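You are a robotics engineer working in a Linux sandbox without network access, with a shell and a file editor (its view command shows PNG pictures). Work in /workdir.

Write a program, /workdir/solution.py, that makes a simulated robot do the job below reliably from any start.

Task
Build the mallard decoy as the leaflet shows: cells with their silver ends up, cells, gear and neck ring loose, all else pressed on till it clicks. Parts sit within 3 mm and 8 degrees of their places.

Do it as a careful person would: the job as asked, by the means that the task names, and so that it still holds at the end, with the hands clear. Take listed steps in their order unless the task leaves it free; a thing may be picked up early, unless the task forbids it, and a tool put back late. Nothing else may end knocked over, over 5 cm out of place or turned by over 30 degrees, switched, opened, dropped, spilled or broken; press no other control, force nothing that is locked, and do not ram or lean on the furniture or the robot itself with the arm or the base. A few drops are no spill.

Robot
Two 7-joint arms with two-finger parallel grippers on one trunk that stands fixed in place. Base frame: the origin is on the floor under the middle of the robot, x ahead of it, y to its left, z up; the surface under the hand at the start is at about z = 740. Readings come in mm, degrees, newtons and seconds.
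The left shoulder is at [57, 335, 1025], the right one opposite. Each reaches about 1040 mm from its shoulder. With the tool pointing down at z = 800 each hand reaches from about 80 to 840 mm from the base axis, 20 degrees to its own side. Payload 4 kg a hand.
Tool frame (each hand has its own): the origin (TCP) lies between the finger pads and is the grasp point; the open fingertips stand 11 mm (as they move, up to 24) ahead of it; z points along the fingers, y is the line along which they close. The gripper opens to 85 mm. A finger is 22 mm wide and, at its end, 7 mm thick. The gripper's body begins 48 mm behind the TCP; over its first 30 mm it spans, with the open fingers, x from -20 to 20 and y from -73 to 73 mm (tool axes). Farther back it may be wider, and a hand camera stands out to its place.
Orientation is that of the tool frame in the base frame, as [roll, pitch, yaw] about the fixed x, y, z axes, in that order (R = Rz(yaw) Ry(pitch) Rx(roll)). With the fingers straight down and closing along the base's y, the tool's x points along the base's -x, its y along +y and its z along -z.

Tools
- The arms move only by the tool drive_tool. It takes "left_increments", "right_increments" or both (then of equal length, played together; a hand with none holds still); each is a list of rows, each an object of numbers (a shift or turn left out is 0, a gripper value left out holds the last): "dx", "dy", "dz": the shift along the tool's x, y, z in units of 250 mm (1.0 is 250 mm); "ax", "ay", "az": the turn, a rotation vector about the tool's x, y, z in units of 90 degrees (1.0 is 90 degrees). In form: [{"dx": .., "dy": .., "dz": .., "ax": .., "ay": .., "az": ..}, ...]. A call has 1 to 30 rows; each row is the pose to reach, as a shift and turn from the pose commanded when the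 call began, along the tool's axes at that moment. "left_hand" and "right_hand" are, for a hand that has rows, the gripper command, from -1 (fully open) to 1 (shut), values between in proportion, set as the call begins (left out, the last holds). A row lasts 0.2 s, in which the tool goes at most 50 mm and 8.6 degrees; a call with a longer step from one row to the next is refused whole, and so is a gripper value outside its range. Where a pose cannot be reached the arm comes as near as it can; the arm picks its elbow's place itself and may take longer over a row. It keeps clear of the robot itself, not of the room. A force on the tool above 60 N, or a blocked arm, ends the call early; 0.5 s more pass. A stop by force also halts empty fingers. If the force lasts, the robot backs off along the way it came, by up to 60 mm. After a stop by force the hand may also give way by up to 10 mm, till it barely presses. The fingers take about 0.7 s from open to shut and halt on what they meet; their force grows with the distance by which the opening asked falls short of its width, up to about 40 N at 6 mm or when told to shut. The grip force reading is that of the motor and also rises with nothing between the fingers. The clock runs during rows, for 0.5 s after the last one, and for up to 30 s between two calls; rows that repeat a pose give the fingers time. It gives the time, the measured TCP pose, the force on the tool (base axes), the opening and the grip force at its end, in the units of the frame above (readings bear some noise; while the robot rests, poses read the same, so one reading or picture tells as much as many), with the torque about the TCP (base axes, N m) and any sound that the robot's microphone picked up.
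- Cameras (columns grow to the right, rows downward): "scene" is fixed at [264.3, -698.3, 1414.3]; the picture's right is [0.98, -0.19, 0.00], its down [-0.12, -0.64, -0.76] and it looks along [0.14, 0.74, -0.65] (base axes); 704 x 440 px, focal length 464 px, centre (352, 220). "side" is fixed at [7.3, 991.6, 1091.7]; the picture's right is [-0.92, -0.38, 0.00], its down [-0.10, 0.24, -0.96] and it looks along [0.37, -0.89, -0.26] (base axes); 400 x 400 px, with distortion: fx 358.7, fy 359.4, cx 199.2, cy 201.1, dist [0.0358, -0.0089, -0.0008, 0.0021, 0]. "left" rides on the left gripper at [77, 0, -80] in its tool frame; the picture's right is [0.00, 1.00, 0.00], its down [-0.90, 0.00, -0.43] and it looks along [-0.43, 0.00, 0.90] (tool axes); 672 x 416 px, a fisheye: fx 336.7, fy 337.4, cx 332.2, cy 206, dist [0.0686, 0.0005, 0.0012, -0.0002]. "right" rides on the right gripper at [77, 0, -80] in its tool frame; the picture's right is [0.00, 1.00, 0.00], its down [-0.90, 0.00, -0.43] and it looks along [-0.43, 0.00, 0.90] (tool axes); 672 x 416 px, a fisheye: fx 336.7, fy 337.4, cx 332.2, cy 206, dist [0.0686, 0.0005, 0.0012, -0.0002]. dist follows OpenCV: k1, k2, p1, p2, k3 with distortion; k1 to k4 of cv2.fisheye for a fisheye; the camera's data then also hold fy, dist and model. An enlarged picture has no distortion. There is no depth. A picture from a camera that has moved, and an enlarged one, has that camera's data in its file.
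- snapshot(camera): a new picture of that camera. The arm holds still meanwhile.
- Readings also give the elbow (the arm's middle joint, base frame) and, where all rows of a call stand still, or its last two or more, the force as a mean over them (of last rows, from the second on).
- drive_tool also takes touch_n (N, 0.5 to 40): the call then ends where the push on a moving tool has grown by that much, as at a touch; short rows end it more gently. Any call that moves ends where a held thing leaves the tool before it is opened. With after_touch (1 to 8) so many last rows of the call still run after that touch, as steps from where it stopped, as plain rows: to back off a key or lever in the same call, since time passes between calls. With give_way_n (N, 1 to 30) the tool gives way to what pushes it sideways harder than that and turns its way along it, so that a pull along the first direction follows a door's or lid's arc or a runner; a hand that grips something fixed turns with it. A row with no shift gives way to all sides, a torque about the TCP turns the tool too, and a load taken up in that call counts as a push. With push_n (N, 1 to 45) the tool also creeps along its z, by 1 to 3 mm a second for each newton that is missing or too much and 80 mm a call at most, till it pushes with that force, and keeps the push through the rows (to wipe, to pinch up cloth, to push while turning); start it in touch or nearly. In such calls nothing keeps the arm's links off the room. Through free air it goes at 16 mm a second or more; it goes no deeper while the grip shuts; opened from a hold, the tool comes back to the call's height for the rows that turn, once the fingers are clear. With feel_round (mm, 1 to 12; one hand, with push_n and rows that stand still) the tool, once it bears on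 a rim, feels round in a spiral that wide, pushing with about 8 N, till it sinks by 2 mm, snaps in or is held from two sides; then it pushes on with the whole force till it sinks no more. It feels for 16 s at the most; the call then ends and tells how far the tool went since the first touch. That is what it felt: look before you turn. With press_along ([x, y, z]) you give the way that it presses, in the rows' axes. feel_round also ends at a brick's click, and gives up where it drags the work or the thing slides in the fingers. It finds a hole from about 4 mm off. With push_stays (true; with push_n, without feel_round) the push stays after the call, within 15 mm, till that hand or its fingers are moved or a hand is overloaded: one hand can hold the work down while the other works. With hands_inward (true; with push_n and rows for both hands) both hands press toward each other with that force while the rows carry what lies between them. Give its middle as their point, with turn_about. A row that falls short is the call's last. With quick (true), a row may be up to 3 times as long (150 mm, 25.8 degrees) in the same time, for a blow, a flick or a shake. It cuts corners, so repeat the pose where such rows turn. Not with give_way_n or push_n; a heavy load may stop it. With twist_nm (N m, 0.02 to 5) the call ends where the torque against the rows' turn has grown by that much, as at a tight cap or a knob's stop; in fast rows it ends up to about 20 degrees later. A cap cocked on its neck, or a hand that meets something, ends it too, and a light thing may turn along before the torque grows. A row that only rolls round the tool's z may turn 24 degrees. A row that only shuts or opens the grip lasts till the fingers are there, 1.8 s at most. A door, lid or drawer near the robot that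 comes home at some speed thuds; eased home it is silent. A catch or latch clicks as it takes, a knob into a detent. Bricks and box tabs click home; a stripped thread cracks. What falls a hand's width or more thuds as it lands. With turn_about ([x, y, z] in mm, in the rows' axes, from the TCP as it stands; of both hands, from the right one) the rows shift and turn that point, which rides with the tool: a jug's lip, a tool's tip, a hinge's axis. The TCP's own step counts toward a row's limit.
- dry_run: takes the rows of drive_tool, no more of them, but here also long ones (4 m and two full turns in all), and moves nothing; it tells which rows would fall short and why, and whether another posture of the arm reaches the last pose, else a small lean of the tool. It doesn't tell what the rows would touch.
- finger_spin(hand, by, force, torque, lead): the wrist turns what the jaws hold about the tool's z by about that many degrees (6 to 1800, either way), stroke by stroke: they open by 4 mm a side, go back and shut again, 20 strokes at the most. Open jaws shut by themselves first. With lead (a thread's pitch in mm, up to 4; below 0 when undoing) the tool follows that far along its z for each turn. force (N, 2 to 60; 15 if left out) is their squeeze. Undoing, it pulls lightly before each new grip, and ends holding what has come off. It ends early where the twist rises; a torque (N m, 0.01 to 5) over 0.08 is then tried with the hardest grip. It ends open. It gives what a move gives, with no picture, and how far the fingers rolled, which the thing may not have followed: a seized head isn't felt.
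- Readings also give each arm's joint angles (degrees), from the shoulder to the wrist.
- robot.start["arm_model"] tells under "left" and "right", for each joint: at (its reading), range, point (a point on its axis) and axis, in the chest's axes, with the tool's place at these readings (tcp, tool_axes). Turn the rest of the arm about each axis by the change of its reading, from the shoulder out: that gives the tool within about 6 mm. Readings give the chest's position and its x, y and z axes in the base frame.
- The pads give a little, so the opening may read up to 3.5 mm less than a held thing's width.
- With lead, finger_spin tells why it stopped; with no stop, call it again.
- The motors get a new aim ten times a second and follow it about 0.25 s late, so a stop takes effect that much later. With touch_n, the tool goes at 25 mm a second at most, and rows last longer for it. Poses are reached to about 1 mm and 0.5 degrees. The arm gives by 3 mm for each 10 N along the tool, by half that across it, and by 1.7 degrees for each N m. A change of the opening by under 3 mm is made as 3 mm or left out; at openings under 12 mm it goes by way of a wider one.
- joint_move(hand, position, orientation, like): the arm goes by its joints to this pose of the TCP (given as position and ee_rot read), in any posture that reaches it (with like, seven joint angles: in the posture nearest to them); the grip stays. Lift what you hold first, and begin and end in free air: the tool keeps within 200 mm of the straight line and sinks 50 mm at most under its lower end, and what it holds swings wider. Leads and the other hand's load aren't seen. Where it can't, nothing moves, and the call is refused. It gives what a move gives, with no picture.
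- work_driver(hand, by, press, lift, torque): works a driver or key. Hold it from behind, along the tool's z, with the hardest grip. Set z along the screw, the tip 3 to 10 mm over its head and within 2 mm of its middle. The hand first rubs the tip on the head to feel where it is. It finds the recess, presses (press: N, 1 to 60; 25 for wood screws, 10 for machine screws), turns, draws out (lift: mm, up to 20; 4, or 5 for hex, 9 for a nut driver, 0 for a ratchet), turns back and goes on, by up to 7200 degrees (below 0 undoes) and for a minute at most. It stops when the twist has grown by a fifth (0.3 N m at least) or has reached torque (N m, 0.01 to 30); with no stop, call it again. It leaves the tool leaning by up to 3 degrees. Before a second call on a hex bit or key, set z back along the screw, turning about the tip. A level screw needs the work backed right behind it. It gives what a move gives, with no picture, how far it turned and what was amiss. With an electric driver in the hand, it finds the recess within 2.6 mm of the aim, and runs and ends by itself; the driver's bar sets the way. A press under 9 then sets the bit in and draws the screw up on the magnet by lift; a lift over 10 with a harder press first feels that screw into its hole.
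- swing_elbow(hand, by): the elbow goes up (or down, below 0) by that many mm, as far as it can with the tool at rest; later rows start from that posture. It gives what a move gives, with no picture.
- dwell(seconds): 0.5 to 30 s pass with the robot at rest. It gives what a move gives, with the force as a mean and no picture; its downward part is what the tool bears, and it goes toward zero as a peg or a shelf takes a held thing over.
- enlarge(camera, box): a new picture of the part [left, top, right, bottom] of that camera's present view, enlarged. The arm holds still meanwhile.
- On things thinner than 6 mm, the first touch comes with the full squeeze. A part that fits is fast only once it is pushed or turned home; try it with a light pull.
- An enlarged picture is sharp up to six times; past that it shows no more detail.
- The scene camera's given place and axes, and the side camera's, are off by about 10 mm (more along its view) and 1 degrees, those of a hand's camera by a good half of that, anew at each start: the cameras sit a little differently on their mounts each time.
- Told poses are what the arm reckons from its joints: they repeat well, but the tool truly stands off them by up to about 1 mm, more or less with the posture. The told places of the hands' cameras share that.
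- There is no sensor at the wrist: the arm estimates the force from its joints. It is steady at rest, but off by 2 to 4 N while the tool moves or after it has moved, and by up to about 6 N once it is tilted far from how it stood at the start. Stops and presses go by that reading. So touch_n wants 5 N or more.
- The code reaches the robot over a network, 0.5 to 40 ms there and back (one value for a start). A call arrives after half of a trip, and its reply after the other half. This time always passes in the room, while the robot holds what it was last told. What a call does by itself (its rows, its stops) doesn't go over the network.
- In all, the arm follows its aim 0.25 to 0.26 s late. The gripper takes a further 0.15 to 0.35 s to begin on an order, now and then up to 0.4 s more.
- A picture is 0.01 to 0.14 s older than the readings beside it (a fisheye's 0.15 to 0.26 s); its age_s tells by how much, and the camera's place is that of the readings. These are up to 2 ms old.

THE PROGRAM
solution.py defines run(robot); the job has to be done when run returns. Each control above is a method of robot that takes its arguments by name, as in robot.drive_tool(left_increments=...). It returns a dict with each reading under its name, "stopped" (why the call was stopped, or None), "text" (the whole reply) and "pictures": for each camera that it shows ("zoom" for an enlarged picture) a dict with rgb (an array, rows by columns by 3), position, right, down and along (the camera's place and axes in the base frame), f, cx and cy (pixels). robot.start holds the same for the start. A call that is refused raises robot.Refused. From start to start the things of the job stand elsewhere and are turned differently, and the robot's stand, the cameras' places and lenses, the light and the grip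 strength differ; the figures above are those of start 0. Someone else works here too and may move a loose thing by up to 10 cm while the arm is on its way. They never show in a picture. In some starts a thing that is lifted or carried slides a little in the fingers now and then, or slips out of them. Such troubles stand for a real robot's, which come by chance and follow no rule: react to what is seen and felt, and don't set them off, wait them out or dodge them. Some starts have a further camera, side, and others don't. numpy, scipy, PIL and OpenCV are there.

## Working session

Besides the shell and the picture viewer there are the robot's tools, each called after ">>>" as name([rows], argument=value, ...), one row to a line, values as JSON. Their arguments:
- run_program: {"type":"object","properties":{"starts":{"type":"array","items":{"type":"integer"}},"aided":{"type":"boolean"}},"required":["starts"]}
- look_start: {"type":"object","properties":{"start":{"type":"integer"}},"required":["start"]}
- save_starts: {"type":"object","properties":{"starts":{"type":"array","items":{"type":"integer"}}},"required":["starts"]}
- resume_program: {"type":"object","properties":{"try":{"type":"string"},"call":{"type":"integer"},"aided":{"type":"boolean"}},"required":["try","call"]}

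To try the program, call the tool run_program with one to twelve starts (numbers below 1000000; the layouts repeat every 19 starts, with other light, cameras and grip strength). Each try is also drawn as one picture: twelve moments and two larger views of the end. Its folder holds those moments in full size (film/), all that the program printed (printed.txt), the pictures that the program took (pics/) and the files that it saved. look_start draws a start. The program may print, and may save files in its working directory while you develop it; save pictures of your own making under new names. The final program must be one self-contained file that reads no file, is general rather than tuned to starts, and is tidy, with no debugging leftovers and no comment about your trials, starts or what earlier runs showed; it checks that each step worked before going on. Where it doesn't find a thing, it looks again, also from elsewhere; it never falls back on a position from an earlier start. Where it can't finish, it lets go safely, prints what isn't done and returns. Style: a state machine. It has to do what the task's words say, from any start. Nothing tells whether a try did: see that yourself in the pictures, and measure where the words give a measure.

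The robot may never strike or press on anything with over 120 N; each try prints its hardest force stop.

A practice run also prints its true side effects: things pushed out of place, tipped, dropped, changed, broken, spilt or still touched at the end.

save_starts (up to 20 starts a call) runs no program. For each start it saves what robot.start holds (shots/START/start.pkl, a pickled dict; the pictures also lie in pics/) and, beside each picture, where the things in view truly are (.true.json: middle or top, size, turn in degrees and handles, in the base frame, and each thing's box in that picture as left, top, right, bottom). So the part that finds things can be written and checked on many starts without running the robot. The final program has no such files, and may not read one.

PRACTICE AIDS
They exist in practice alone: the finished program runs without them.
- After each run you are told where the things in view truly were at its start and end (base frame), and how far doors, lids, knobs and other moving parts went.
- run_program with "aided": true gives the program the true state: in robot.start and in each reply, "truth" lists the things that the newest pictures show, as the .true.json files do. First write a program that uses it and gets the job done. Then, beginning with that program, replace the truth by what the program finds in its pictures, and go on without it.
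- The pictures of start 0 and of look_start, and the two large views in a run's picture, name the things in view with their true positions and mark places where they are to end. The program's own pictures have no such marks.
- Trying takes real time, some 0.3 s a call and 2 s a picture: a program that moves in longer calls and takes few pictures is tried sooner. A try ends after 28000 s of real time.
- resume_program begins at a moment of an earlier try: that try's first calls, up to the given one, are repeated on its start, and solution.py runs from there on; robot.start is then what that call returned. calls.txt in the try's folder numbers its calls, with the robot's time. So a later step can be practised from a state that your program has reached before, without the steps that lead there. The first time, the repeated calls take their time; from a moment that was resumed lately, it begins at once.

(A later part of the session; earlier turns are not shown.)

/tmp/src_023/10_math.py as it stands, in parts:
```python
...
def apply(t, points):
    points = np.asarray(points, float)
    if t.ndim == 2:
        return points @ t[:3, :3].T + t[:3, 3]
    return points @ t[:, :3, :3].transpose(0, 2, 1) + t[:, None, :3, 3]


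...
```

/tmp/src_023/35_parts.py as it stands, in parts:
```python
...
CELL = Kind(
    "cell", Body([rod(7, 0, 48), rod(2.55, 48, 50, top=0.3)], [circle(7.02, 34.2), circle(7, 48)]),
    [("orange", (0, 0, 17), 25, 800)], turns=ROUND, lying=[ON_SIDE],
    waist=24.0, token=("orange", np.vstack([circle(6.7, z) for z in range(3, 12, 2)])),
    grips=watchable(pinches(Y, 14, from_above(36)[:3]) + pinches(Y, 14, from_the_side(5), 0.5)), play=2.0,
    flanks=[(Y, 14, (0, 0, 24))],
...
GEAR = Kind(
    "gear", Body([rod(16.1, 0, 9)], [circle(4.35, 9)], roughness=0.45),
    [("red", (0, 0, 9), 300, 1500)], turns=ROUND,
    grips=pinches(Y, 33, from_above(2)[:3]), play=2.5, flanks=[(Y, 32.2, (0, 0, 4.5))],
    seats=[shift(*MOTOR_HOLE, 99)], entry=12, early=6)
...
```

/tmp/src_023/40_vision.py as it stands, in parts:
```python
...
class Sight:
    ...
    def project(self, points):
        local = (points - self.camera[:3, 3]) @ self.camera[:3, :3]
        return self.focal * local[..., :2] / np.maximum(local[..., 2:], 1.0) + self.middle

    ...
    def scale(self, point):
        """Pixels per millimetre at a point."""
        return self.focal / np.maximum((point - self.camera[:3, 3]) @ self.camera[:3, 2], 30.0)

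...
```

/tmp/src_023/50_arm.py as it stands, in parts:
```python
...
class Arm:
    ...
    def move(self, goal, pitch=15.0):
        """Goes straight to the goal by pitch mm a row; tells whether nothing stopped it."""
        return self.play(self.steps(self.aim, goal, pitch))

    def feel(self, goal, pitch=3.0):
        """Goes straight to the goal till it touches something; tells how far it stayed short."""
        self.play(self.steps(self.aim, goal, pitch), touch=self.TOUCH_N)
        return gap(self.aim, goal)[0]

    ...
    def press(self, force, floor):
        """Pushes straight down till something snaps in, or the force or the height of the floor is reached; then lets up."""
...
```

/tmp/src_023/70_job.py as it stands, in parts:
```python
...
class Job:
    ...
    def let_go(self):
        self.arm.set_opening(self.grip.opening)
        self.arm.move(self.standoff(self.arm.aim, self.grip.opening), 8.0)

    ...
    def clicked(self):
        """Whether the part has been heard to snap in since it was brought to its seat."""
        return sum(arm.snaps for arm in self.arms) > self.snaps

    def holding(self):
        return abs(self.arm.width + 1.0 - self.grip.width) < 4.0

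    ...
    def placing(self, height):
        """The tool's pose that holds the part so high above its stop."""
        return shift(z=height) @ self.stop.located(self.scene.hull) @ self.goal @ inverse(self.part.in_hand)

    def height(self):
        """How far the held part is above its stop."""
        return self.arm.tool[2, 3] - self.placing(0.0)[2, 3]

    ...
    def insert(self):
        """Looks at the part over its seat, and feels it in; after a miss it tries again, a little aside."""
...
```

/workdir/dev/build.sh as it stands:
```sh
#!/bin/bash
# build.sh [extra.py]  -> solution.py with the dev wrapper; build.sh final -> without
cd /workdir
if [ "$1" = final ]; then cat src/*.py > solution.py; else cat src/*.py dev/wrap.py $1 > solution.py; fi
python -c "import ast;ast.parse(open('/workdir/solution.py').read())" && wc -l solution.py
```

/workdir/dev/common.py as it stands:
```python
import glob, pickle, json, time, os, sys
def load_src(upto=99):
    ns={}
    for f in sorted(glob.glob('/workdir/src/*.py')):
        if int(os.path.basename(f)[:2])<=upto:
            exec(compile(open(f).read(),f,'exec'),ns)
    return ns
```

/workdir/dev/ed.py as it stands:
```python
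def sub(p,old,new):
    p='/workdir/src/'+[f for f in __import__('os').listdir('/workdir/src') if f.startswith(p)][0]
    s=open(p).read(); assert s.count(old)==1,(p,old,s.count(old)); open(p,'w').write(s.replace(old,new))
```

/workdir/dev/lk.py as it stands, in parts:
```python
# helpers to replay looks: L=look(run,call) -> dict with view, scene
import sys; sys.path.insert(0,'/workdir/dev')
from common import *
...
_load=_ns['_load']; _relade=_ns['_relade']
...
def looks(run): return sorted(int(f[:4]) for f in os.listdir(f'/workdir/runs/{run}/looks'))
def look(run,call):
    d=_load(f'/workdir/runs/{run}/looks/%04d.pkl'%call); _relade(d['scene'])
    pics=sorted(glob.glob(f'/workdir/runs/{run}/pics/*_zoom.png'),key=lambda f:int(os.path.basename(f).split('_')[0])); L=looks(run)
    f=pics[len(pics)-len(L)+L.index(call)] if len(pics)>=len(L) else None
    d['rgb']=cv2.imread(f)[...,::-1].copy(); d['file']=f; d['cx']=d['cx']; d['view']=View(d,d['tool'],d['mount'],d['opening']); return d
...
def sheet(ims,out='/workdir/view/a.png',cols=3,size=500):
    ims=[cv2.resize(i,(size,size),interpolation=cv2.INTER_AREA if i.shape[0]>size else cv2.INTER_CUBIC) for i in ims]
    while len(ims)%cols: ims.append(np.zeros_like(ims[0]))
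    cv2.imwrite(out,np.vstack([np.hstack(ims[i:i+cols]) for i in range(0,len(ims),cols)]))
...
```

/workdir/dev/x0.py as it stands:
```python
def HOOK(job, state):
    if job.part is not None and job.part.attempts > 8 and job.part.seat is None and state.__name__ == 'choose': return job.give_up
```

```bash
cd /workdir && cat > dev/ver.py <<'E'
# ver.py RUN... : cells just before the lid, and the receiver just before the back (from the program's own pictures)
import sys; sys.path.insert(0,'/workdir/dev')
from lk import *
from lk import _load
ims=[[],[]]
for run in sys.argv[1:]:
    run=os.path.basename(run); best={}
    for c in looks(run):
        d=_load(f'/workdir/runs/{run}/looks/%04d.pkl'%c)
        if d['state']=='check' and d['part'].kind in (CELL,GEAR): best[d['part'].kind]=c
    for row,kind,at,r in ((0,CELL,(-33,0,105),42),(1,GEAR,(34,0,102),42)):
        im=np.zeros((200,200,3),np.uint8)
        if kind in best:
            d=look(run,best[kind]); v=d['view']; p=apply(d['scene'].hull.place,at); c0=v.project(p); z=100/(r*v.scale(p))
            im=cv2.warpAffine(v.rgb[...,::-1],np.array([[z,0,100-z*c0[0]],[0,z,100-z*c0[1]]]),(200,200),flags=cv2.INTER_CUBIC)
        cv2.putText(im,run.split('start')[1],(4,16),0,.6,(255,0,0),2); ims[row].append(im)
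sheet(ims[0]+ims[1],cols=6,size=200)
E
python dev/ver.py runs/023_start*; grep -h "passed its limit" runs/023_start59/calls.txt | cut -c1-400; grep -l REFUSED runs/02*/log.txt; grep -h REFUSED runs/02*/log.txt | sort | uniq -c
```

```text
runs/021_start35/log.txt
runs/023_start57/log.txt
      2    REFUSED joint_move it found no way there; nothing moved
```

View /workdir/view/a.png

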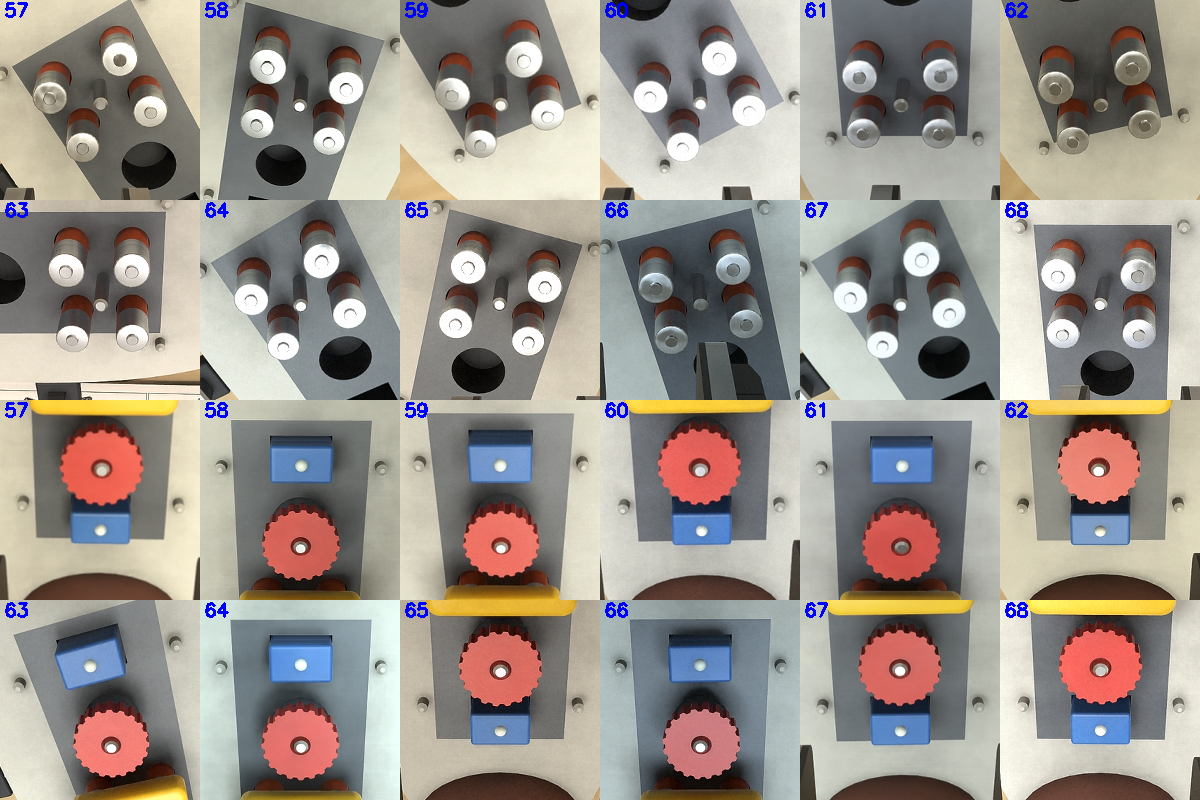

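```bash
cd /workdir && python - <<'E'
import sys; sys.path.insert(0,'dev')
from ed import sub
sub('70',"""        arm.move(self.placing(self.lift + 12.0), 5.0)
        arm.feel(self.placing(self.lift - 1.5 * (self.lift == 0.0)))
        self.misses += 1
""","""        if arm.move(self.placing(self.lift + 12.0), 5.0):
            arm.feel(self.placing(self.lift - 1.5 * (self.lift == 0.0)))
        if not self.holding():
            return self.recover
        self.misses += 1
""")
sub('70',"""        arm.move(aside @ self.placing(kind.entry + 3.0), 3.0)
        arm.feel(aside @ self.placing(self.lift - 1.0 * (self.lift == 0.0)), 2.0)
        if self.lift == 0.0 and self.height() < kind.entry - 2.0 + 0.7 * self.misses and not self.clicked():
            arm.press(self.GRIP_PRESS_N if kind.clicks else 12.0, self.placing(-0.7 if kind.clicks else 1.5)[2, 3])
        self.felt_home = self.height() < 2.0
        if self.clicked() or self.height() < max(kind.entry - 7.0, self.lift + 2.0, 3.0):
""","""        if arm.move(aside @ self.placing(kind.entry + 3.0), 3.0):
            arm.feel(aside @ self.placing(self.lift - 1.0 * (self.lift == 0.0)), 2.0)
        entered = self.holding() and self.height() < kind.entry - 2.0 + 0.7 * self.misses
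        if entered and self.lift == 0.0 and not self.clicked():
            arm.press(self.GRIP_PRESS_N if kind.clicks else 12.0, self.placing(-0.7 if kind.clicks else 1.5)[2, 3])
        self.felt_home = self.holding() and self.height() < 2.0
        if self.clicked() or not self.holding() or self.height() < max(kind.entry - 7.0, self.lift + 2.0, 3.0):
""")
sub('70',"""        while state is not None:
            state = state()
""","""        while state is not None:
            try:
                state = state()
            except self.arm.robot.Refused as refusal:
                print("The robot refused a call:", refusal)
                state = None if state in (self.give_up, self.finish) else self.give_up
""")
sub('70',"""        \"\"\"Puts what is in a hand back where it came from.\"\"\"
""","""        \"\"\"Tells what isn't done, and puts what is in a hand back where it came from.\"\"\"
        print("Not done:", ", ".join(part.kind.name for part in self.scene.parts if part.seat is None))
""")
sub('70',"""                self.let_go()
        print("Not done:", ", ".join(part.kind.name for part in self.scene.parts if part.seat is None))
""","""                self.let_go()
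""")
E
dev/build.sh dev/x0.py; rm -rf /tmp/src_024; cp -r src /tmp/src_024
```

```text
2146 solution.py
```

>>> run_program(starts=[69,70,71,72,73,74,75,76,77,78,79,80])

```text
start 69: the program ran to its end; ended at 1011 s after 661 calls; force stops 0; side effects: none; picture: runs/024_start69/film.png
truly, at the start (base frame, mm): decoy hull middle [387.0, 103.0, 802.0], turned 105.0 degrees; orange cell middle [210.0, 284.0, 765.0], turned -69.0 degrees; orange cell middle [566.0, 191.0, 765.0], turned 6.0 degrees; orange cell middle [577.0, 277.0, 765.0], turned -15.0 degrees; orange cell middle [485.0, 359.0, 765.0], turned -4.0 degrees; red drive gear middle [482.0, 599.0, 744.0], turned 75.0 degrees; white neck ring middle [313.0, -98.0, 744.0], turned -154.0 degrees; yellow cell lid middle [264.0, 586.0, 746.0], turned -16.0 degrees; wing motor middle [235.0, 132.0, 753.0], turned 92.0 degrees; blue receiver middle [666.0, 296.0, 748.0], turned 89.0 degrees; decoy back middle [669.0, 480.0, 776.0], turned 128.0 degrees; green drake head middle [251.0, -202.0, 757.0], turned -168.0 degrees; decoy tail middle [424.0, -234.0, 755.0], turned 172.0 degrees; left decoy wing middle [316.0, -316.0, 750.0], turned -93.0 degrees; right decoy wing middle [530.0, -162.0, 750.0], turned -166.0 degrees; leaflet middle [726.0, 37.0, 873.0], turned -85.0 degrees
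truly, at the end (base frame, mm): decoy hull middle [408.0, 6.0, 802.0], turned 83.0 degrees; orange cell middle [418.0, -43.0, 826.0], turned -35.0 degrees; orange cell middle [387.0, -39.0, 826.0], turned 85.0 degrees; orange cell middle [422.0, -17.0, 826.0], turned -72.0 degrees; orange cell middle [390.0, -14.0, 826.0], turned 34.0 degrees; red drive gear middle [410.0, 20.0, 844.0], turned -76.0 degrees; white neck ring middle [421.0, 113.0, 845.0], turned -107.0 degrees; yellow cell lid middle [404.0, -29.0, 849.0], turned -97.0 degrees; wing motor middle [410.0, 20.0, 826.0], turned -50.0 degrees; blue receiver middle [414.0, 53.0, 821.0], turned -96.0 degrees; decoy back middle [407.0, -4.0, 862.0], turned -97.0 degrees; green drake head middle [423.0, 132.0, 882.0], turned 84.0 degrees; decoy tail middle [391.0, -137.0, 840.0], turned 83.0 degrees; left decoy wing middle [316.0, -316.0, 750.0], turned -93.0 degrees; right decoy wing middle [544.0, -172.0, 750.0], turned -157.0 degrees; drilled block middle [285.0, 390.0, 751.0], turned -90.0 degrees
Not done: left wing, right wing
done 12 attempts [2, 1, 1, 1, 1, 2, 3, 1, 1, 1, 1, 4, 1, 1] clock 1011 real 1309 cpu 92

start 70: the program ran to its end; ended at 884 s after 578 calls; force stops 0; side effects: none; picture: runs/024_start70/film.png
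truly, at the start (base frame, mm): decoy hull middle [632.0, 72.0, 802.0], turned 91.0 degrees; orange cell middle [507.0, 202.0, 765.0], turned -54.0 degrees; orange cell middle [504.0, -9.0, 765.0], turned -148.0 degrees; orange cell middle [668.0, 512.0, 765.0], turned -66.0 degrees; orange cell middle [539.0, 335.0, 765.0], turned -39.0 degrees; red drive gear middle [551.0, 267.0, 744.0], turned -129.0 degrees; white neck ring middle [528.0, -466.0, 744.0], turned -124.0 degrees; yellow cell lid middle [569.0, 455.0, 746.0], turned -62.0 degrees; wing motor middle [449.0, 108.0, 753.0], turned -167.0 degrees; blue receiver middle [378.0, 477.0, 748.0], turned 167.0 degrees; decoy back middle [802.0, 331.0, 776.0], turned 158.0 degrees; green drake head middle [498.0, -179.0, 757.0], turned -13.0 degrees; decoy tail middle [438.0, -376.0, 755.0], turned 109.0 degrees; left decoy wing middle [674.0, -236.0, 750.0], turned 86.0 degrees; right decoy wing middle [663.0, -394.0, 750.0], turned 101.0 degrees; drilled block middle [435.0, 290.0, 751.0], turned -90.0 degrees
truly, at the end (base frame, mm): decoy hull middle [478.0, -2.0, 802.0], turned 92.0 degrees; orange cell middle [496.0, -49.0, 826.0], turned 30.0 degrees; orange cell middle [463.0, -24.0, 826.0], turned -23.0 degrees; orange cell middle [495.0, -23.0, 826.0], turned -161.0 degrees; orange cell middle [464.0, -51.0, 826.0], turned 54.0 degrees; red drive gear middle [478.0, 13.0, 844.0], turned 35.0 degrees; white neck ring middle [474.0, 106.0, 845.0], turned -131.0 degrees; yellow cell lid middle [479.0, -37.0, 849.0], turned 92.0 degrees; wing motor middle [478.0, 12.0, 826.0], turned 169.0 degrees; blue receiver middle [477.0, 45.0, 821.0], turned -88.0 degrees; decoy back middle [479.0, -12.0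, 862.0], turned 92.0 degrees; green drake head middle [474.0, 125.0, 882.0], turned 92.0 degrees; decoy tail middle [483.0, -146.0, 840.0], turned 92.0 degrees; left decoy wing middle [339.0, -16.0, 832.0], turned 92.0 degrees; right decoy wing middle [618.0, -6.0, 832.0], turned 92.0 degrees; drilled block middle [435.0, 290.0, 751.0], turned -90.0 degrees
done 14 attempts [1, 1, 1, 1, 1, 4, 4, 1, 1, 1, 1, 2, 2, 1] clock 884 real 1140 cpu 88

start 71: the program ran to its end; ended at 785 s after 512 calls; force stops 0; side effects: none; picture: runs/024_start71/film.png
truly, at the start (base frame, mm): decoy hull middle [447.0, 117.0, 802.0], turned 174.0 degrees; orange cell middle [549.0, 284.0, 765.0], turned 55.0 degrees; orange cell middle [213.0, 520.0, 765.0], turned 73.0 degrees; orange cell middle [252.0, 191.0, 765.0], turned -76.0 degrees; orange cell middle [563.0, 324.0, 765.0], turned 144.0 degrees; red drive gear middle [222.0, 542.0, 744.0], turned 11.0 degrees; white neck ring middle [323.0, -172.0, 744.0], turned 48.0 degrees; yellow cell lid middle [410.0, 579.0, 746.0], turned -164.0 degrees; wing motor middle [430.0, 310.0, 753.0], turned 142.0 degrees; blue receiver middle [351.0, 323.0, 748.0], turned 157.0 degrees; decoy back middle [576.0, 479.0, 776.0], turned -130.0 degrees; green drake head middle [264.0, -61.0, 757.0], turned -173.0 degrees; decoy tail middle [384.0, -346.0, 755.0], turned -98.0 degrees; left decoy wing middle [419.0, -135.0, 750.0], turned 16.0 degrees; right decoy wing middle [560.0, -250.0, 750.0], turned -165.0 degrees; drilled block middle [285.0, 390.0, 751.0], turned -90.0 degrees
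truly, at the end (base frame, mm): decoy hull middle [447.0, 117.0, 802.0], turned 174.0 degrees; orange cell middle [492.0, 96.0, 826.0], turned -110.0 degrees; orange cell middle [495.0, 127.0, 826.0], turned 50.0 degrees; orange cell middle [470.0, 131.0, 826.0], turned 15.0 degrees; orange cell middle [466.0, 98.0, 826.0], turned -173.0 degrees; red drive gear middle [433.0, 119.0, 844.0], turned 132.0 degrees; white neck ring middle [339.0, 128.0, 845.0], turned 5.0 degrees; yellow cell lid middle [481.0, 113.0, 849.0], turned 174.0 degrees; wing motor middle [432.0, 118.0, 826.0], turned 166.0 degrees; blue receiver middle [400.0, 122.0, 821.0], turned -6.0 degrees; decoy back middle [456.0, 116.0, 862.0], turned -6.0 degrees; green drake head middle [320.0, 131.0, 882.0], turned 174.0 degrees; decoy tail middle [590.0, 101.0, 840.0], turned 173.0 degrees; left decoy wing middle [440.0, -23.0, 832.0], turned 174.0 degrees; right decoy wing middle [471.0, 255.0, 832.0], turned 174.0 degrees; drilled block middle [285.0, 390.0, 751.0], turned -90.0 degrees
done 14 attempts [1, 1, 1, 1, 1, 2, 1, 1, 1, 1, 1, 2, 1, 1] clock 785 real 1015 cpu 85

start 72: the program ran to its end; ended at 876 s after 578 calls; force stops 0; side effects: none; picture: runs/024_start72/film.png
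truly, at the start (base frame, mm): decoy hull middle [592.0, -10.0, 802.0], turned -13.0 degrees; orange cell middle [484.0, 418.0, 765.0], turned -131.0 degrees; orange cell middle [400.0, 219.0, 765.0], turned 2.0 degrees; orange cell middle [361.0, 66.0, 765.0], turned -117.0 degrees; orange cell middle [376.0, 540.0, 765.0], turned 101.0 degrees; red drive gear middle [517.0, 151.0, 744.0], turned 66.0 degrees; white neck ring middle [429.0, -400.0, 744.0], turned -64.0 degrees; yellow cell lid middle [447.0, 507.0, 746.0], turned 63.0 degrees; wing motor middle [555.0, 306.0, 753.0], turned 146.0 degrees; blue receiver middle [469.0, 259.0, 748.0], turned 163.0 degrees; decoy back middle [665.0, 414.0, 776.0], turned -177.0 degrees; green drake head middle [381.0, -323.0, 757.0], turned -172.0 degrees; decoy tail middle [564.0, -365.0, 755.0], turned -71.0 degrees; left decoy wing middle [507.0, -209.0, 750.0], turned 95.0 degrees; right decoy wing middle [681.0, -273.0, 750.0], turned -37.0 degrees; drilled block middle [385.0, 340.0, 751.0], turned -90.0 degrees
truly, at the end (base frame, mm): decoy hull middle [592.0, -10.0, 802.0], turned -13.0 degrees; orange cell middle [549.0, 16.0, 826.0], turned -56.0 degrees; orange cell middle [575.0, 10.0, 826.0], turned 139.0 degrees; orange cell middle [542.0, -16.0, 826.0], turned 38.0 degrees; orange cell middle [567.0, -21.0, 826.0], turned 34.0 degrees; red drive gear middle [606.0, -13.0, 844.0], turned 94.0 degrees; white neck ring middle [697.0, -35.0, 845.0], turned -125.0 degrees; yellow cell lid middle [558.0, -3.0, 849.0], turned -13.0 degrees; wing motor middle [606.0, -14.0, 826.0], turned -104.0 degrees; blue receiver middle [638.0, -21.0, 821.0], turned -13.0 degrees; decoy back middle [583.0, -8.0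, 862.0], turned 167.0 degrees; green drake head middle [717.0, -40.0, 882.0], turned -14.0 degrees; decoy tail middle [452.0, 22.0, 840.0], turned -13.0 degrees; left decoy wing middle [615.0, 128.0, 832.0], turned -13.0 degrees; right decoy wing middle [552.0, -145.0, 832.0], turned -13.0 degrees; drilled block middle [385.0, 340.0, 751.0], turned -90.0 degrees
done 14 attempts [1, 1, 1, 1, 1, 2, 2, 1, 1, 1, 5, 2, 1, 1] clock 876 real 1215 cpu 110

start 73: the program ran to its end; ended at 787 s after 521 calls; force stops 0; side effects: none; picture: runs/024_start73/film.png
truly, at the start (base frame, mm): decoy hull middle [389.0, -155.0, 802.0], turned -23.0 degrees; orange cell middle [304.0, 26.0, 765.0], turned -9.0 degrees; orange cell middle [606.0, 125.0, 765.0], turned 62.0 degrees; orange cell middle [563.0, 45.0, 765.0], turned -1.0 degrees; orange cell middle [411.0, 29.0, 765.0], turned -61.0 degrees; red drive gear middle [416.0, 244.0, 744.0], turned 61.0 degrees; white neck ring middle [413.0, -565.0, 744.0], turned 137.0 degrees; yellow cell lid middle [352.0, 386.0, 746.0], turned -90.0 degrees; wing motor middle [476.0, 43.0, 753.0], turned -20.0 degrees; blue receiver middle [275.0, 404.0, 748.0], turned -139.0 degrees; decoy back middle [571.0, 285.0, 776.0], turned -107.0 degrees; green drake head middle [324.0, -408.0, 757.0], turned -177.0 degrees; decoy tail middle [510.0, -531.0, 755.0], turned 137.0 degrees; left decoy wing middle [453.0, -378.0, 750.0], turned 180.0 degrees; right decoy wing middle [607.0, -94.0, 750.0], turned 173.0 degrees; leaflet middle [765.0, -106.0, 873.0], turned -91.0 degrees
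truly, at the end (base frame, mm): decoy hull middle [389.0, -156.0, 802.0], turned -23.0 degrees; orange cell middle [375.0, -133.0, 826.0], turned 140.0 degrees; orange cell middle [363.0, -162.0, 826.0], turned 15.0 degrees; orange cell middle [352.0, -122.0, 826.0], turned 97.0 degrees; orange cell middle [339.0, -152.0, 826.0], turned -167.0 degrees; red drive gear middle [403.0, -161.0, 844.0], turned 157.0 degrees; white neck ring middle [489.0, -198.0, 845.0], turned -126.0 degrees; yellow cell lid middle [358.0, -142.0, 849.0], turned 157.0 degrees; wing motor middle [403.0, -161.0, 826.0], turned -68.0 degrees; blue receiver middle [433.0, -174.0, 821.0], turned 158.0 degrees; decoy back middle [381.0, -152.0, 862.0], turned -23.0 degrees; green drake head middle [508.0, -205.0, 882.0], turned -22.0 degrees; decoy tail middle [257.0, -100.0, 840.0], turned -23.0 degrees; left decoy wing middle [435.0, -23.0, 832.0], turned -23.0 degrees; right decoy wing middle [327.0, -281.0, 832.0], turned -23.0 degrees
done 14 attempts [1, 1, 1, 1, 1, 2, 1, 1, 1, 1, 1, 4, 1, 1] clock 787 real 1057 cpu 93

start 74: the program ran to its end; ended at 775 s after 532 calls; force stops 0; side effects: none; picture: runs/024_start74/film.png
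truly, at the start (base frame, mm): decoy hull middle [535.0, -38.0, 802.0], turned -117.0 degrees; orange cell middle [573.0, 444.0, 765.0], turned -76.0 degrees; orange cell middle [464.0, 170.0, 765.0], turned -154.0 degrees; orange cell middle [292.0, 25.0, 765.0], turned 80.0 degrees; orange cell middle [339.0, -20.0, 765.0], turned -178.0 degrees; red drive gear middle [274.0, 425.0, 744.0], turned -101.0 degrees; white neck ring middle [275.0, -195.0, 744.0], turned -102.0 degrees; yellow cell lid middle [380.0, 385.0, 746.0], turned 61.0 degrees; wing motor middle [350.0, 104.0, 753.0], turned -164.0 degrees; blue receiver middle [393.0, 162.0, 748.0], turned -148.0 degrees; decoy back middle [512.0, 308.0, 776.0], turned 73.0 degrees; green drake head middle [316.0, -423.0, 757.0], turned -73.0 degrees; decoy tail middle [437.0, -432.0, 755.0], turned 155.0 degrees; left decoy wing middle [515.0, -300.0, 750.0], turned -159.0 degrees; right decoy wing middle [696.0, -348.0, 750.0], turned 12.0 degrees; drilled block middle [335.0, 240.0, 751.0], turned -90.0 degrees
truly, at the end (base frame, mm): decoy hull middle [535.0, -38.0, 802.0], turned -117.0 degrees; orange cell middle [543.0, 12.0, 826.0], turned -21.0 degrees; orange cell middle [531.0, -11.0, 826.0], turned 166.0 degrees; orange cell middle [559.0, -26.0, 826.0], turned -16.0 degrees; orange cell middle [571.0, -3.0, 826.0], turned 49.0 degrees; red drive gear middle [528.0, -51.0, 844.0], turned -61.0 degrees; white neck ring middle [486.0, -134.0, 845.0], turned 72.0 degrees; yellow cell lid middle [551.0, -7.0, 849.0], turned 63.0 degrees; wing motor middle [529.0, -51.0, 826.0], turned -107.0 degrees; blue receiver middle [514.0, -80.0, 821.0], turned 63.0 degrees; decoy back middle [540.0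, -29.0, 862.0], turned 63.0 degrees; green drake head middle [477.0, -152.0, 882.0], turned -117.0 degrees; decoy tail middle [601.0, 90.0, 840.0], turned -117.0 degrees; left decoy wing middle [664.0, -94.0, 832.0], turned -118.0 degrees; right decoy wing middle [415.0, 34.0, 832.0], turned -117.0 degrees; drilled block middle [335.0, 240.0, 751.0], turned -90.0 degrees
done 14 attempts [1, 1, 1, 1, 1, 2, 2, 1, 1, 1, 1, 3, 1, 1] clock 775 real 1084 cpu 88

start 75: the program ran to its end; ended at 842 s after 585 calls; force stops 0; side effects: none; picture: runs/024_start75/film.png
truly, at the start (base frame, mm): decoy hull middle [553.0, 110.0, 802.0], turned 77.0 degrees; orange cell middle [411.0, 497.0, 765.0], turned -163.0 degrees; orange cell middle [646.0, 304.0, 765.0], turned 48.0 degrees; orange cell middle [406.0, 221.0, 765.0], turned 145.0 degrees; orange cell middle [350.0, 508.0, 765.0], turned 46.0 degrees; red drive gear middle [390.0, 166.0, 744.0], turned 2.0 degrees; white neck ring middle [366.0, 94.0, 744.0], turned -168.0 degrees; yellow cell lid middle [556.0, 597.0, 746.0], turned -173.0 degrees; wing motor middle [728.0, 299.0, 753.0], turned -170.0 degrees; blue receiver middle [399.0, 570.0, 748.0], turned -7.0 degrees; decoy back middle [521.0, 368.0, 776.0], turned 170.0 degrees; green drake head middle [400.0, -265.0, 757.0], turned -3.0 degrees; decoy tail middle [365.0, -111.0, 755.0], turned -50.0 degrees; left decoy wing middle [561.0, -140.0, 750.0], turned 171.0 degrees; right decoy wing middle [698.0, -242.0, 750.0], turned -2.0 degrees; drilled block middle [385.0, 390.0, 751.0], turned -90.0 degrees
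truly, at the end (base frame, mm): decoy hull middle [553.0, 110.0, 802.0], turned 77.0 degrees; orange cell middle [532.0, 93.0, 826.0], turned -124.0 degrees; orange cell middle [558.0, 60.0, 826.0], turned -49.0 degrees; orange cell middle [527.0, 67.0, 826.0], turned -14.0 degrees; orange cell middle [564.0, 86.0, 826.0], turned 4.0 degrees; red drive gear middle [556.0, 124.0, 844.0], turned -115.0 degrees; white neck ring middle [576.0, 216.0, 845.0], turned -82.0 degrees; yellow cell lid middle [545.0, 76.0, 849.0], turned 77.0 degrees; wing motor middle [556.0, 124.0, 826.0], turned -177.0 degrees; blue receiver middle [563.0, 156.0, 821.0], turned 77.0 degrees; decoy back middle [551.0, 101.0, 862.0], turned 77.0 degrees; green drake head middle [581.0, 234.0, 883.0], turned 77.0 degrees; decoy tail middle [521.0, -30.0, 840.0], turned 77.0 degrees; left decoy wing middle [415.0, 132.0, 832.0], turned 77.0 degrees; right decoy wing middle [687.0, 70.0, 832.0], turned 77.0 degrees; drilled block middle [385.0, 390.0, 751.0], turned -90.0 degrees
done 14 attempts [1, 1, 1, 1, 1, 2, 2, 1, 1, 1, 1, 2, 1, 2] clock 842 real 1114 cpu 88

start 76: the program ran to its end; ended at 770 s after 513 calls; force stops 0; side effects: none; picture: runs/024_start76/film.png
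truly, at the start (base frame, mm): decoy hull middle [456.0, 99.0, 802.0], turned -98.0 degrees; orange cell middle [290.0, 281.0, 765.0], turned 25.0 degrees; orange cell middle [426.0, 352.0, 765.0], turned -170.0 degrees; orange cell middle [238.0, 240.0, 765.0], turned 133.0 degrees; orange cell middle [289.0, 225.0, 765.0], turned 78.0 degrees; red drive gear middle [589.0, 341.0, 744.0], turned -112.0 degrees; white neck ring middle [377.0, -227.0, 744.0], turned -9.0 degrees; yellow cell lid middle [382.0, 555.0, 746.0], turned 18.0 degrees; wing motor middle [452.0, 305.0, 753.0], turned 31.0 degrees; blue receiver middle [379.0, 314.0, 748.0], turned -114.0 degrees; decoy back middle [548.0, 487.0, 776.0], turned 121.0 degrees; green drake head middle [373.0, -125.0, 757.0], turned -33.0 degrees; decoy tail middle [287.0, -326.0, 755.0], turned -164.0 degrees; left decoy wing middle [280.0, 42.0, 750.0], turned 17.0 degrees; right decoy wing middle [501.0, -246.0, 750.0], turned -87.0 degrees; drilled block middle [285.0, 390.0, 751.0], turned -90.0 degrees
truly, at the end (base frame, mm): decoy hull middle [456.0, 99.0, 802.0], turned -98.0 degrees; orange cell middle [478.0, 144.0, 826.0], turned -41.0 degrees; orange cell middle [474.0, 118.0, 826.0], turned -140.0 degrees; orange cell middle [443.0, 121.0, 826.0], turned 15.0 degrees; orange cell middle [446.0, 148.0, 826.0], turned 154.0 degrees; red drive gear middle [454.0, 84.0, 844.0], turned -119.0 degrees; white neck ring middle [441.0, -10.0, 845.0], turned 169.0 degrees; yellow cell lid middle [460.0, 133.0, 849.0], turned 82.0 degrees; wing motor middle [454.0, 84.0, 826.0], turned -66.0 degrees; blue receiver middle [449.0, 51.0, 821.0], turned -98.0 degrees; decoy back middle [457.0, 108.0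, 862.0], turned 82.0 degrees; green drake head middle [439.0, -28.0, 882.0], turned -98.0 degrees; decoy tail middle [475.0, 241.0, 840.0], turned -98.0 degrees; left decoy wing middle [595.0, 88.0, 832.0], turned -98.0 degrees; right decoy wing middle [318.0, 126.0, 832.0], turned -98.0 degrees; drilled block middle [285.0, 390.0, 751.0], turned -90.0 degrees
done 14 attempts [1, 1, 1, 1, 1, 2, 1, 1, 1, 1, 1, 2, 1, 1] clock 770 real 1039 cpu 83

start 77: the program ran to its end; ended at 883 s after 542 calls; force stops 0; side effects: none; picture: runs/024_start77/film.png
truly, at the start (base frame, mm): decoy hull middle [350.0, -63.0, 802.0], turned -42.0 degrees; orange cell middle [455.0, 210.0, 765.0], turned -69.0 degrees; orange cell middle [503.0, 198.0, 765.0], turned 118.0 degrees; orange cell middle [421.0, 196.0, 765.0], turned -28.0 degrees; orange cell middle [353.0, 300.0, 765.0], turned 120.0 degrees; red drive gear middle [605.0, -32.0, 744.0], turned 123.0 degrees; white neck ring middle [430.0, -492.0, 744.0], turned 46.0 degrees; yellow cell lid middle [274.0, 447.0, 746.0], turned 76.0 degrees; wing motor middle [384.0, 375.0, 753.0], turned -123.0 degrees; blue receiver middle [356.0, 159.0, 748.0], turned -161.0 degrees; decoy back middle [499.0, 343.0, 776.0], turned 76.0 degrees; green drake head middle [601.0, -156.0, 757.0], turned 82.0 degrees; decoy tail middle [338.0, -550.0, 755.0], turned 11.0 degrees; left decoy wing middle [415.0, -329.0, 750.0], turned 173.0 degrees; right decoy wing middle [580.0, -390.0, 750.0], turned 22.0 degrees; drilled block middle [285.0, 240.0, 751.0], turned -90.0 degrees
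truly, at the end (base frame, mm): decoy hull middle [350.0, -63.0, 802.0], turned -43.0 degrees; orange cell middle [304.0, -43.0, 826.0], turned 150.0 degrees; orange cell middle [344.0, -37.0, 826.0], turned -51.0 degrees; orange cell middle [326.0, -20.0, 826.0], turned 86.0 degrees; orange cell middle [323.0, -61.0, 826.0], turned -80.0 degrees; red drive gear middle [360.0, -73.0, 844.0], turned -131.0 degrees; white neck ring middle [429.0, -137.0, 845.0], turned 75.0 degrees; yellow cell lid middle [324.0, -40.0, 849.0], turned 137.0 degrees; wing motor middle [360.0, -73.0, 826.0], turned 94.0 degrees; blue receiver middle [385.0, -95.0, 821.0], turned 138.0 degrees; decoy back middle [343.0, -57.0, 862.0], turned 137.0 degrees; green drake head middle [444.0, -150.0, 882.0], turned -43.0 degrees; decoy tail middle [244.0, 34.0, 840.0], turned -43.0 degrees; left decoy wing middle [438.0, 45.0, 832.0], turned -43.0 degrees; right decoy wing middle [249.0, -160.0, 832.0], turned -43.0 degrees; drilled block middle [285.0, 240.0, 751.0], turned -90.0 degrees
done 14 attempts [1, 1, 1, 1, 1, 3, 1, 1, 1, 1, 1, 2, 1, 1] clock 883 real 1155 cpu 109

start 78: the program ran to its end; ended at 907 s after 614 calls; force stops 0; side effects: none; picture: runs/024_start78/film.png
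truly, at the start (base frame, mm): decoy hull middle [619.0, -184.0, 802.0], turned 179.0 degrees; orange cell middle [612.0, 32.0, 765.0], turned 51.0 degrees; orange cell middle [525.0, 194.0, 765.0], turned 136.0 degrees; orange cell middle [633.0, -60.0, 765.0], turned 106.0 degrees; orange cell middle [546.0, 107.0, 765.0], turned -71.0 degrees; red drive gear middle [448.0, 404.0, 744.0], turned -113.0 degrees; white neck ring middle [534.0, -37.0, 744.0], turned 96.0 degrees; yellow cell lid middle [579.0, 432.0, 746.0], turned -50.0 degrees; wing motor middle [500.0, 278.0, 753.0], turned -104.0 degrees; blue receiver middle [479.0, 50.0, 748.0], turned 47.0 degrees; decoy back middle [665.0, 206.0, 776.0], turned 68.0 degrees; green drake head middle [456.0, -394.0, 757.0], turned 122.0 degrees; decoy tail middle [625.0, -559.0, 755.0], turned -33.0 degrees; left decoy wing middle [601.0, -372.0, 750.0], turned 178.0 degrees; right decoy wing middle [849.0, -298.0, 750.0], turned 40.0 degrees; drilled block middle [435.0, 190.0, 751.0], turned -90.0 degrees
truly, at the end (base frame, mm): decoy hull middle [504.0, -27.0, 802.0], turned -179.0 degrees; orange cell middle [526.0, -42.0, 826.0], turned -98.0 degrees; orange cell middle [525.0, -11.0, 826.0], turned 109.0 degrees; orange cell middle [551.0, -10.0, 826.0], turned -116.0 degrees; orange cell middle [552.0, -42.0, 826.0], turned 101.0 degrees; red drive gear middle [489.0, -27.0, 844.0], turned 156.0 degrees; white neck ring middle [395.0, -28.0, 845.0], turned 47.0 degrees; yellow cell lid middle [538.0, -26.0, 849.0], turned -179.0 degrees; wing motor middle [489.0, -27.0, 826.0], turned 43.0 degrees; blue receiver middle [456.0, -28.0, 821.0], turned -179.0 degrees; decoy back middle [513.0,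 -27.0, 862.0], turned -179.0 degrees; green drake head middle [376.0, -29.0, 882.0], turned -179.0 degrees; decoy tail middle [647.0, -24.0, 840.0], turned -179.0 degrees; left decoy wing middle [515.0, -166.0, 832.0], turned -179.0 degrees; right decoy wing middle [510.0, 113.0, 832.0], turned -179.0 degrees
done 14 attempts [1, 1, 1, 1, 1, 2, 1, 1, 1, 1, 2, 2, 2, 2] clock 908 real 1249 cpu 103

start 79: the program ran to its end; ended at 826 s after 557 calls; force stops 0; side effects: none; picture: runs/024_start79/film.png
truly, at the start (base frame, mm): decoy hull middle [480.0, -31.0, 802.0], turned -90.0 degrees; orange cell middle [323.0, 69.0, 765.0], turned 105.0 degrees; orange cell middle [603.0, 104.0, 765.0], turned -73.0 degrees; orange cell middle [297.0, -28.0, 765.0], turned 176.0 degrees; orange cell middle [455.0, 259.0, 765.0], turned 82.0 degrees; red drive gear middle [341.0, -8.0, 744.0], turned -174.0 degrees; white neck ring middle [300.0, -141.0, 744.0], turned 17.0 degrees; yellow cell lid middle [430.0, 157.0, 746.0], turned 25.0 degrees; wing motor middle [549.0, 406.0, 753.0], turned 49.0 degrees; blue receiver middle [534.0, 138.0, 748.0], turned 111.0 degrees; decoy back middle [571.0, 275.0, 776.0], turned -95.0 degrees; green drake head middle [481.0, -424.0, 757.0], turned -161.0 degrees; decoy tail middle [344.0, -514.0, 755.0], turned -72.0 degrees; left decoy wing middle [440.0, -260.0, 750.0], turned -126.0 degrees; right decoy wing middle [604.0, -298.0, 750.0], turned 15.0 degrees; drilled block middle [335.0, 240.0, 751.0], turned -90.0 degrees
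truly, at the end (base frame, mm): decoy hull middle [480.0, -31.0, 802.0], turned -90.0 degrees; orange cell middle [496.0, 16.0, 826.0], turned 100.0 degrees; orange cell middle [496.0, -10.0, 826.0], turned 145.0 degrees; orange cell middle [464.0, 17.0, 826.0], turned -179.0 degrees; orange cell middle [464.0, -10.0, 826.0], turned -109.0 degrees; red drive gear middle [480.0, -45.0, 844.0], turned -92.0 degrees; white neck ring middle [480.0, -140.0, 845.0], turned 22.0 degrees; yellow cell lid middle [480.0, 3.0, 849.0], turned -90.0 degrees; wing motor middle [480.0, -46.0, 826.0], turned 1.0 degrees; blue receiver middle [480.0, -79.0, 821.0], turned 90.0 degrees; decoy back middle [480.0, -22.0, 862.0], turned 90.0 degrees; green drake head middle [480.0, -160.0, 882.0], turned -91.0 degrees; decoy tail middle [480.0, 112.0, 840.0], turned -90.0 degrees; left decoy wing middle [620.0, -22.0, 832.0], turned -90.0 degrees; right decoy wing middle [340.0, -22.0, 832.0], turned -90.0 degrees; drilled block middle [335.0, 240.0, 751.0], turned -90.0 degrees
done 14 attempts [1, 1, 1, 1, 1, 2, 2, 1, 1, 1, 1, 2, 1, 1] clock 826 real 1179 cpu 100

start 80: the program ran to its end; ended at 813 s after 540 calls; force stops 0; side effects: none; picture: runs/024_start80/film.png
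truly, at the start (base frame, mm): decoy hull middle [563.0, 171.0, 802.0], turned -3.0 degrees; orange cell middle [318.0, 380.0, 765.0], turned 45.0 degrees; orange cell middle [645.0, 289.0, 765.0], turned 3.0 degrees; orange cell middle [481.0, 519.0, 765.0], turned 60.0 degrees; orange cell middle [464.0, 449.0, 765.0], turned -111.0 degrees; red drive gear middle [447.0, 368.0, 744.0], turned -98.0 degrees; white neck ring middle [348.0, -17.0, 744.0], turned 94.0 degrees; yellow cell lid middle [365.0, 537.0, 746.0], turned -42.0 degrees; wing motor middle [440.0, 582.0, 753.0], turned 111.0 degrees; blue receiver middle [623.0, 516.0, 748.0], turned -119.0 degrees; decoy back middle [627.0, 396.0, 776.0], turned 173.0 degrees; green drake head middle [418.0, -326.0, 757.0], turned 126.0 degrees; decoy tail middle [413.0, -179.0, 755.0], turned 1.0 degrees; left decoy wing middle [472.0, -52.0, 750.0], turned -164.0 degrees; right decoy wing middle [651.0, -237.0, 750.0], turned -14.0 degrees; drilled block middle [385.0, 390.0, 751.0], turned -90.0 degrees
truly, at the end (base frame, mm): decoy hull middle [563.0, 171.0, 802.0], turned -3.0 degrees; orange cell middle [517.0, 189.0, 826.0], turned -3.0 degrees; orange cell middle [515.0, 158.0, 826.0], turned -8.0 degrees; orange cell middle [541.0, 156.0, 826.0], turned 65.0 degrees; orange cell middle [543.0, 188.0, 826.0], turned -106.0 degrees; red drive gear middle [578.0, 170.0, 844.0], turned -56.0 degrees; white neck ring middle [672.0, 166.0, 845.0], turned -139.0 degrees; yellow cell lid middle [529.0, 173.0, 849.0], turned -2.0 degrees; wing motor middle [578.0, 170.0, 826.0], turned -153.0 degrees; blue receiver middle [611.0, 169.0, 821.0], turned 178.0 degrees; decoy back middle [554.0, 172.0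, 862.0], turned 178.0 degrees; green drake head middle [691.0, 165.0, 882.0], turned -3.0 degrees; decoy tail middle [420.0, 177.0, 840.0], turned -3.0 degrees; left decoy wing middle [562.0, 311.0, 832.0], turned -4.0 degrees; right decoy wing middle [548.0, 32.0, 832.0], turned -3.0 degrees; drilled block middle [385.0, 390.0, 751.0], turned -90.0 degrees
done 14 attempts [1, 1, 1, 1, 2, 2, 2, 1, 1, 1, 1, 2, 1, 1] clock 813 real 1138 cpu 96
```

```bash
cd /workdir; dev/sm.sh 024_start69 | cut -c1-600; dev/sm.sh 024_start{70..80} | grep -E "^==|!|RECOVER|TOW|no-|<none|askew|J|h[0-9.]+ I.*h[0-9.]+ I|\| A.*\| A" | grep -v "^cell@.*R K | A.*R K | A.*R K | A[^|]*R K |$" | cut -c1-420
```

```text
== 024_start69

@0: SURVEY@0 CALIBRATE@15 CALIBRATE@27 CALIBRATE@40 INVENTORY@40 |
cell@40: A(l14/0) G C <level z62 up1.0> moved(hull,46) | C I h1.9 p1.9 R K | A(r14/0) G C I h26.0 I h1.6 p1.6 R K | A(l14/15) G C I h1.1 p1.1 R K | A(l14/0) G C I^14 h26.5 I^14 h14.2 R K |
cell lid@162: A(l49/0) G C I h4.5 snap@20N p-0.5 R K |
hull@191: A(l24/0) G DRAG@201 |
motor@208: A(r26/30) G C D h24.6 slid(4,1) h-1.1 | A(l26/0) G C I h1.1 snap@15N p0.1 R K |
receiver@255: A(l26/30) G C D h-0.3 | A(r26/60) G C I^5 h5.5 R K P snap@40N K |
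gear@316: A(l33/0) G C I h0.6 p0.6 R K |
back@341: A(l12/0) G C I h0.6 snap@22N p-0.4 R K |
neck ring@370: A(l37/0) G C I h-0.3 p-0.3 R K |
tail@396: A(l34/0) G C I h1.0 snap@28N p-0.3 R K |
head@426: A(l36/26) | A(l36/12) G C D h0.9 | A(l36/26) G C D^8 h9.7 | A(r43/0) <level z31 up1.0> moved(head,11) G C I h9.3 snap@26N p0.1 R K |
hull@501: A(l24/15) G DRAG@510 |
right wing@517: A(r24/0) G C <none> no-load | <none> <none> <none> <none> <none> <none> <none> REFUSED joint_move it found no way there; nothing moved J J <none> <none> <none> <none> <none> GIVE_UP@648 !touch651 h-19.6 !touch652 h-23.2 FINISH@654 J J
== 024_start70
motor@172: A(r26/30) G <level z13 up-0.0> moved(motor,59) | A(l26/0) moved(motor,37) | A(r26/45) G C D h-0.2 | A(l26/0) G C I h32.1 slid(2,2) h21.5 p-0.7 R K P snap@35N K |
receiver@254: A(l26/0) G C D h24.7 slid(6,1) h-0.9 | A(r26/60) G moved(receiver,33) | A(l26/0) G C D h-0.9 | A(r26/60) G C I^4 h4.4 R K P snap@19N K |
== 024_start71
== 024_start72
tail@379: A(r34/0) G C !390in row 4 (right hand): the held thing left the tool; the commanded po RECOVER@392 | <askew z12 up-1.0> A(r34/19) | A(r34/35) G C D h0.4 | A(r34/45) | A(r34/60) G C slid(3,5) I h0.8 snap@22N p-0.5 R K |
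== 024_start73
head@340: A(r36/28) | A(l36/26) G C D h-0.8 | A(l36/26) G C D^8 h10.0 | A(r43/0) <level z32 up1.0> moved(head,8) G C I h7.9 snap@22N p0.2 R K |
== 024_start74
head@399: A(r36/12) G C D h-1.2 | A(l36/26) G C D^8 h9.3 | A(l43/0) <level z31 up1.0> G C I h9.9 snap@24N p0.2 R K |
== 024_start75
== 024_start76
== 024_start77
motor@214: A(r26/45) G C D thud@0N !225in row 13 (right hand): the held thing left the tool; the commanded p RECOVER@225 | <level z13 up-0.0> A(l26/0) G C D h-0.7 | A(r26/60) G C I^4 h4.4 R K P snap@33N K |
== 024_start78
gear@265: A(l33/15) G C I h11.4 I h11.3 I h11.5 I h11.3 p9.9 I h19.5 slid(0,4) h0.3 p1.1 R K |
== 024_start79
== 024_start80
cell lid@137: A(l49/0) G <none> | <level z5 up1.0> A(l49/0) G C I h0.2 snap@18N p-0.8 R K |
```

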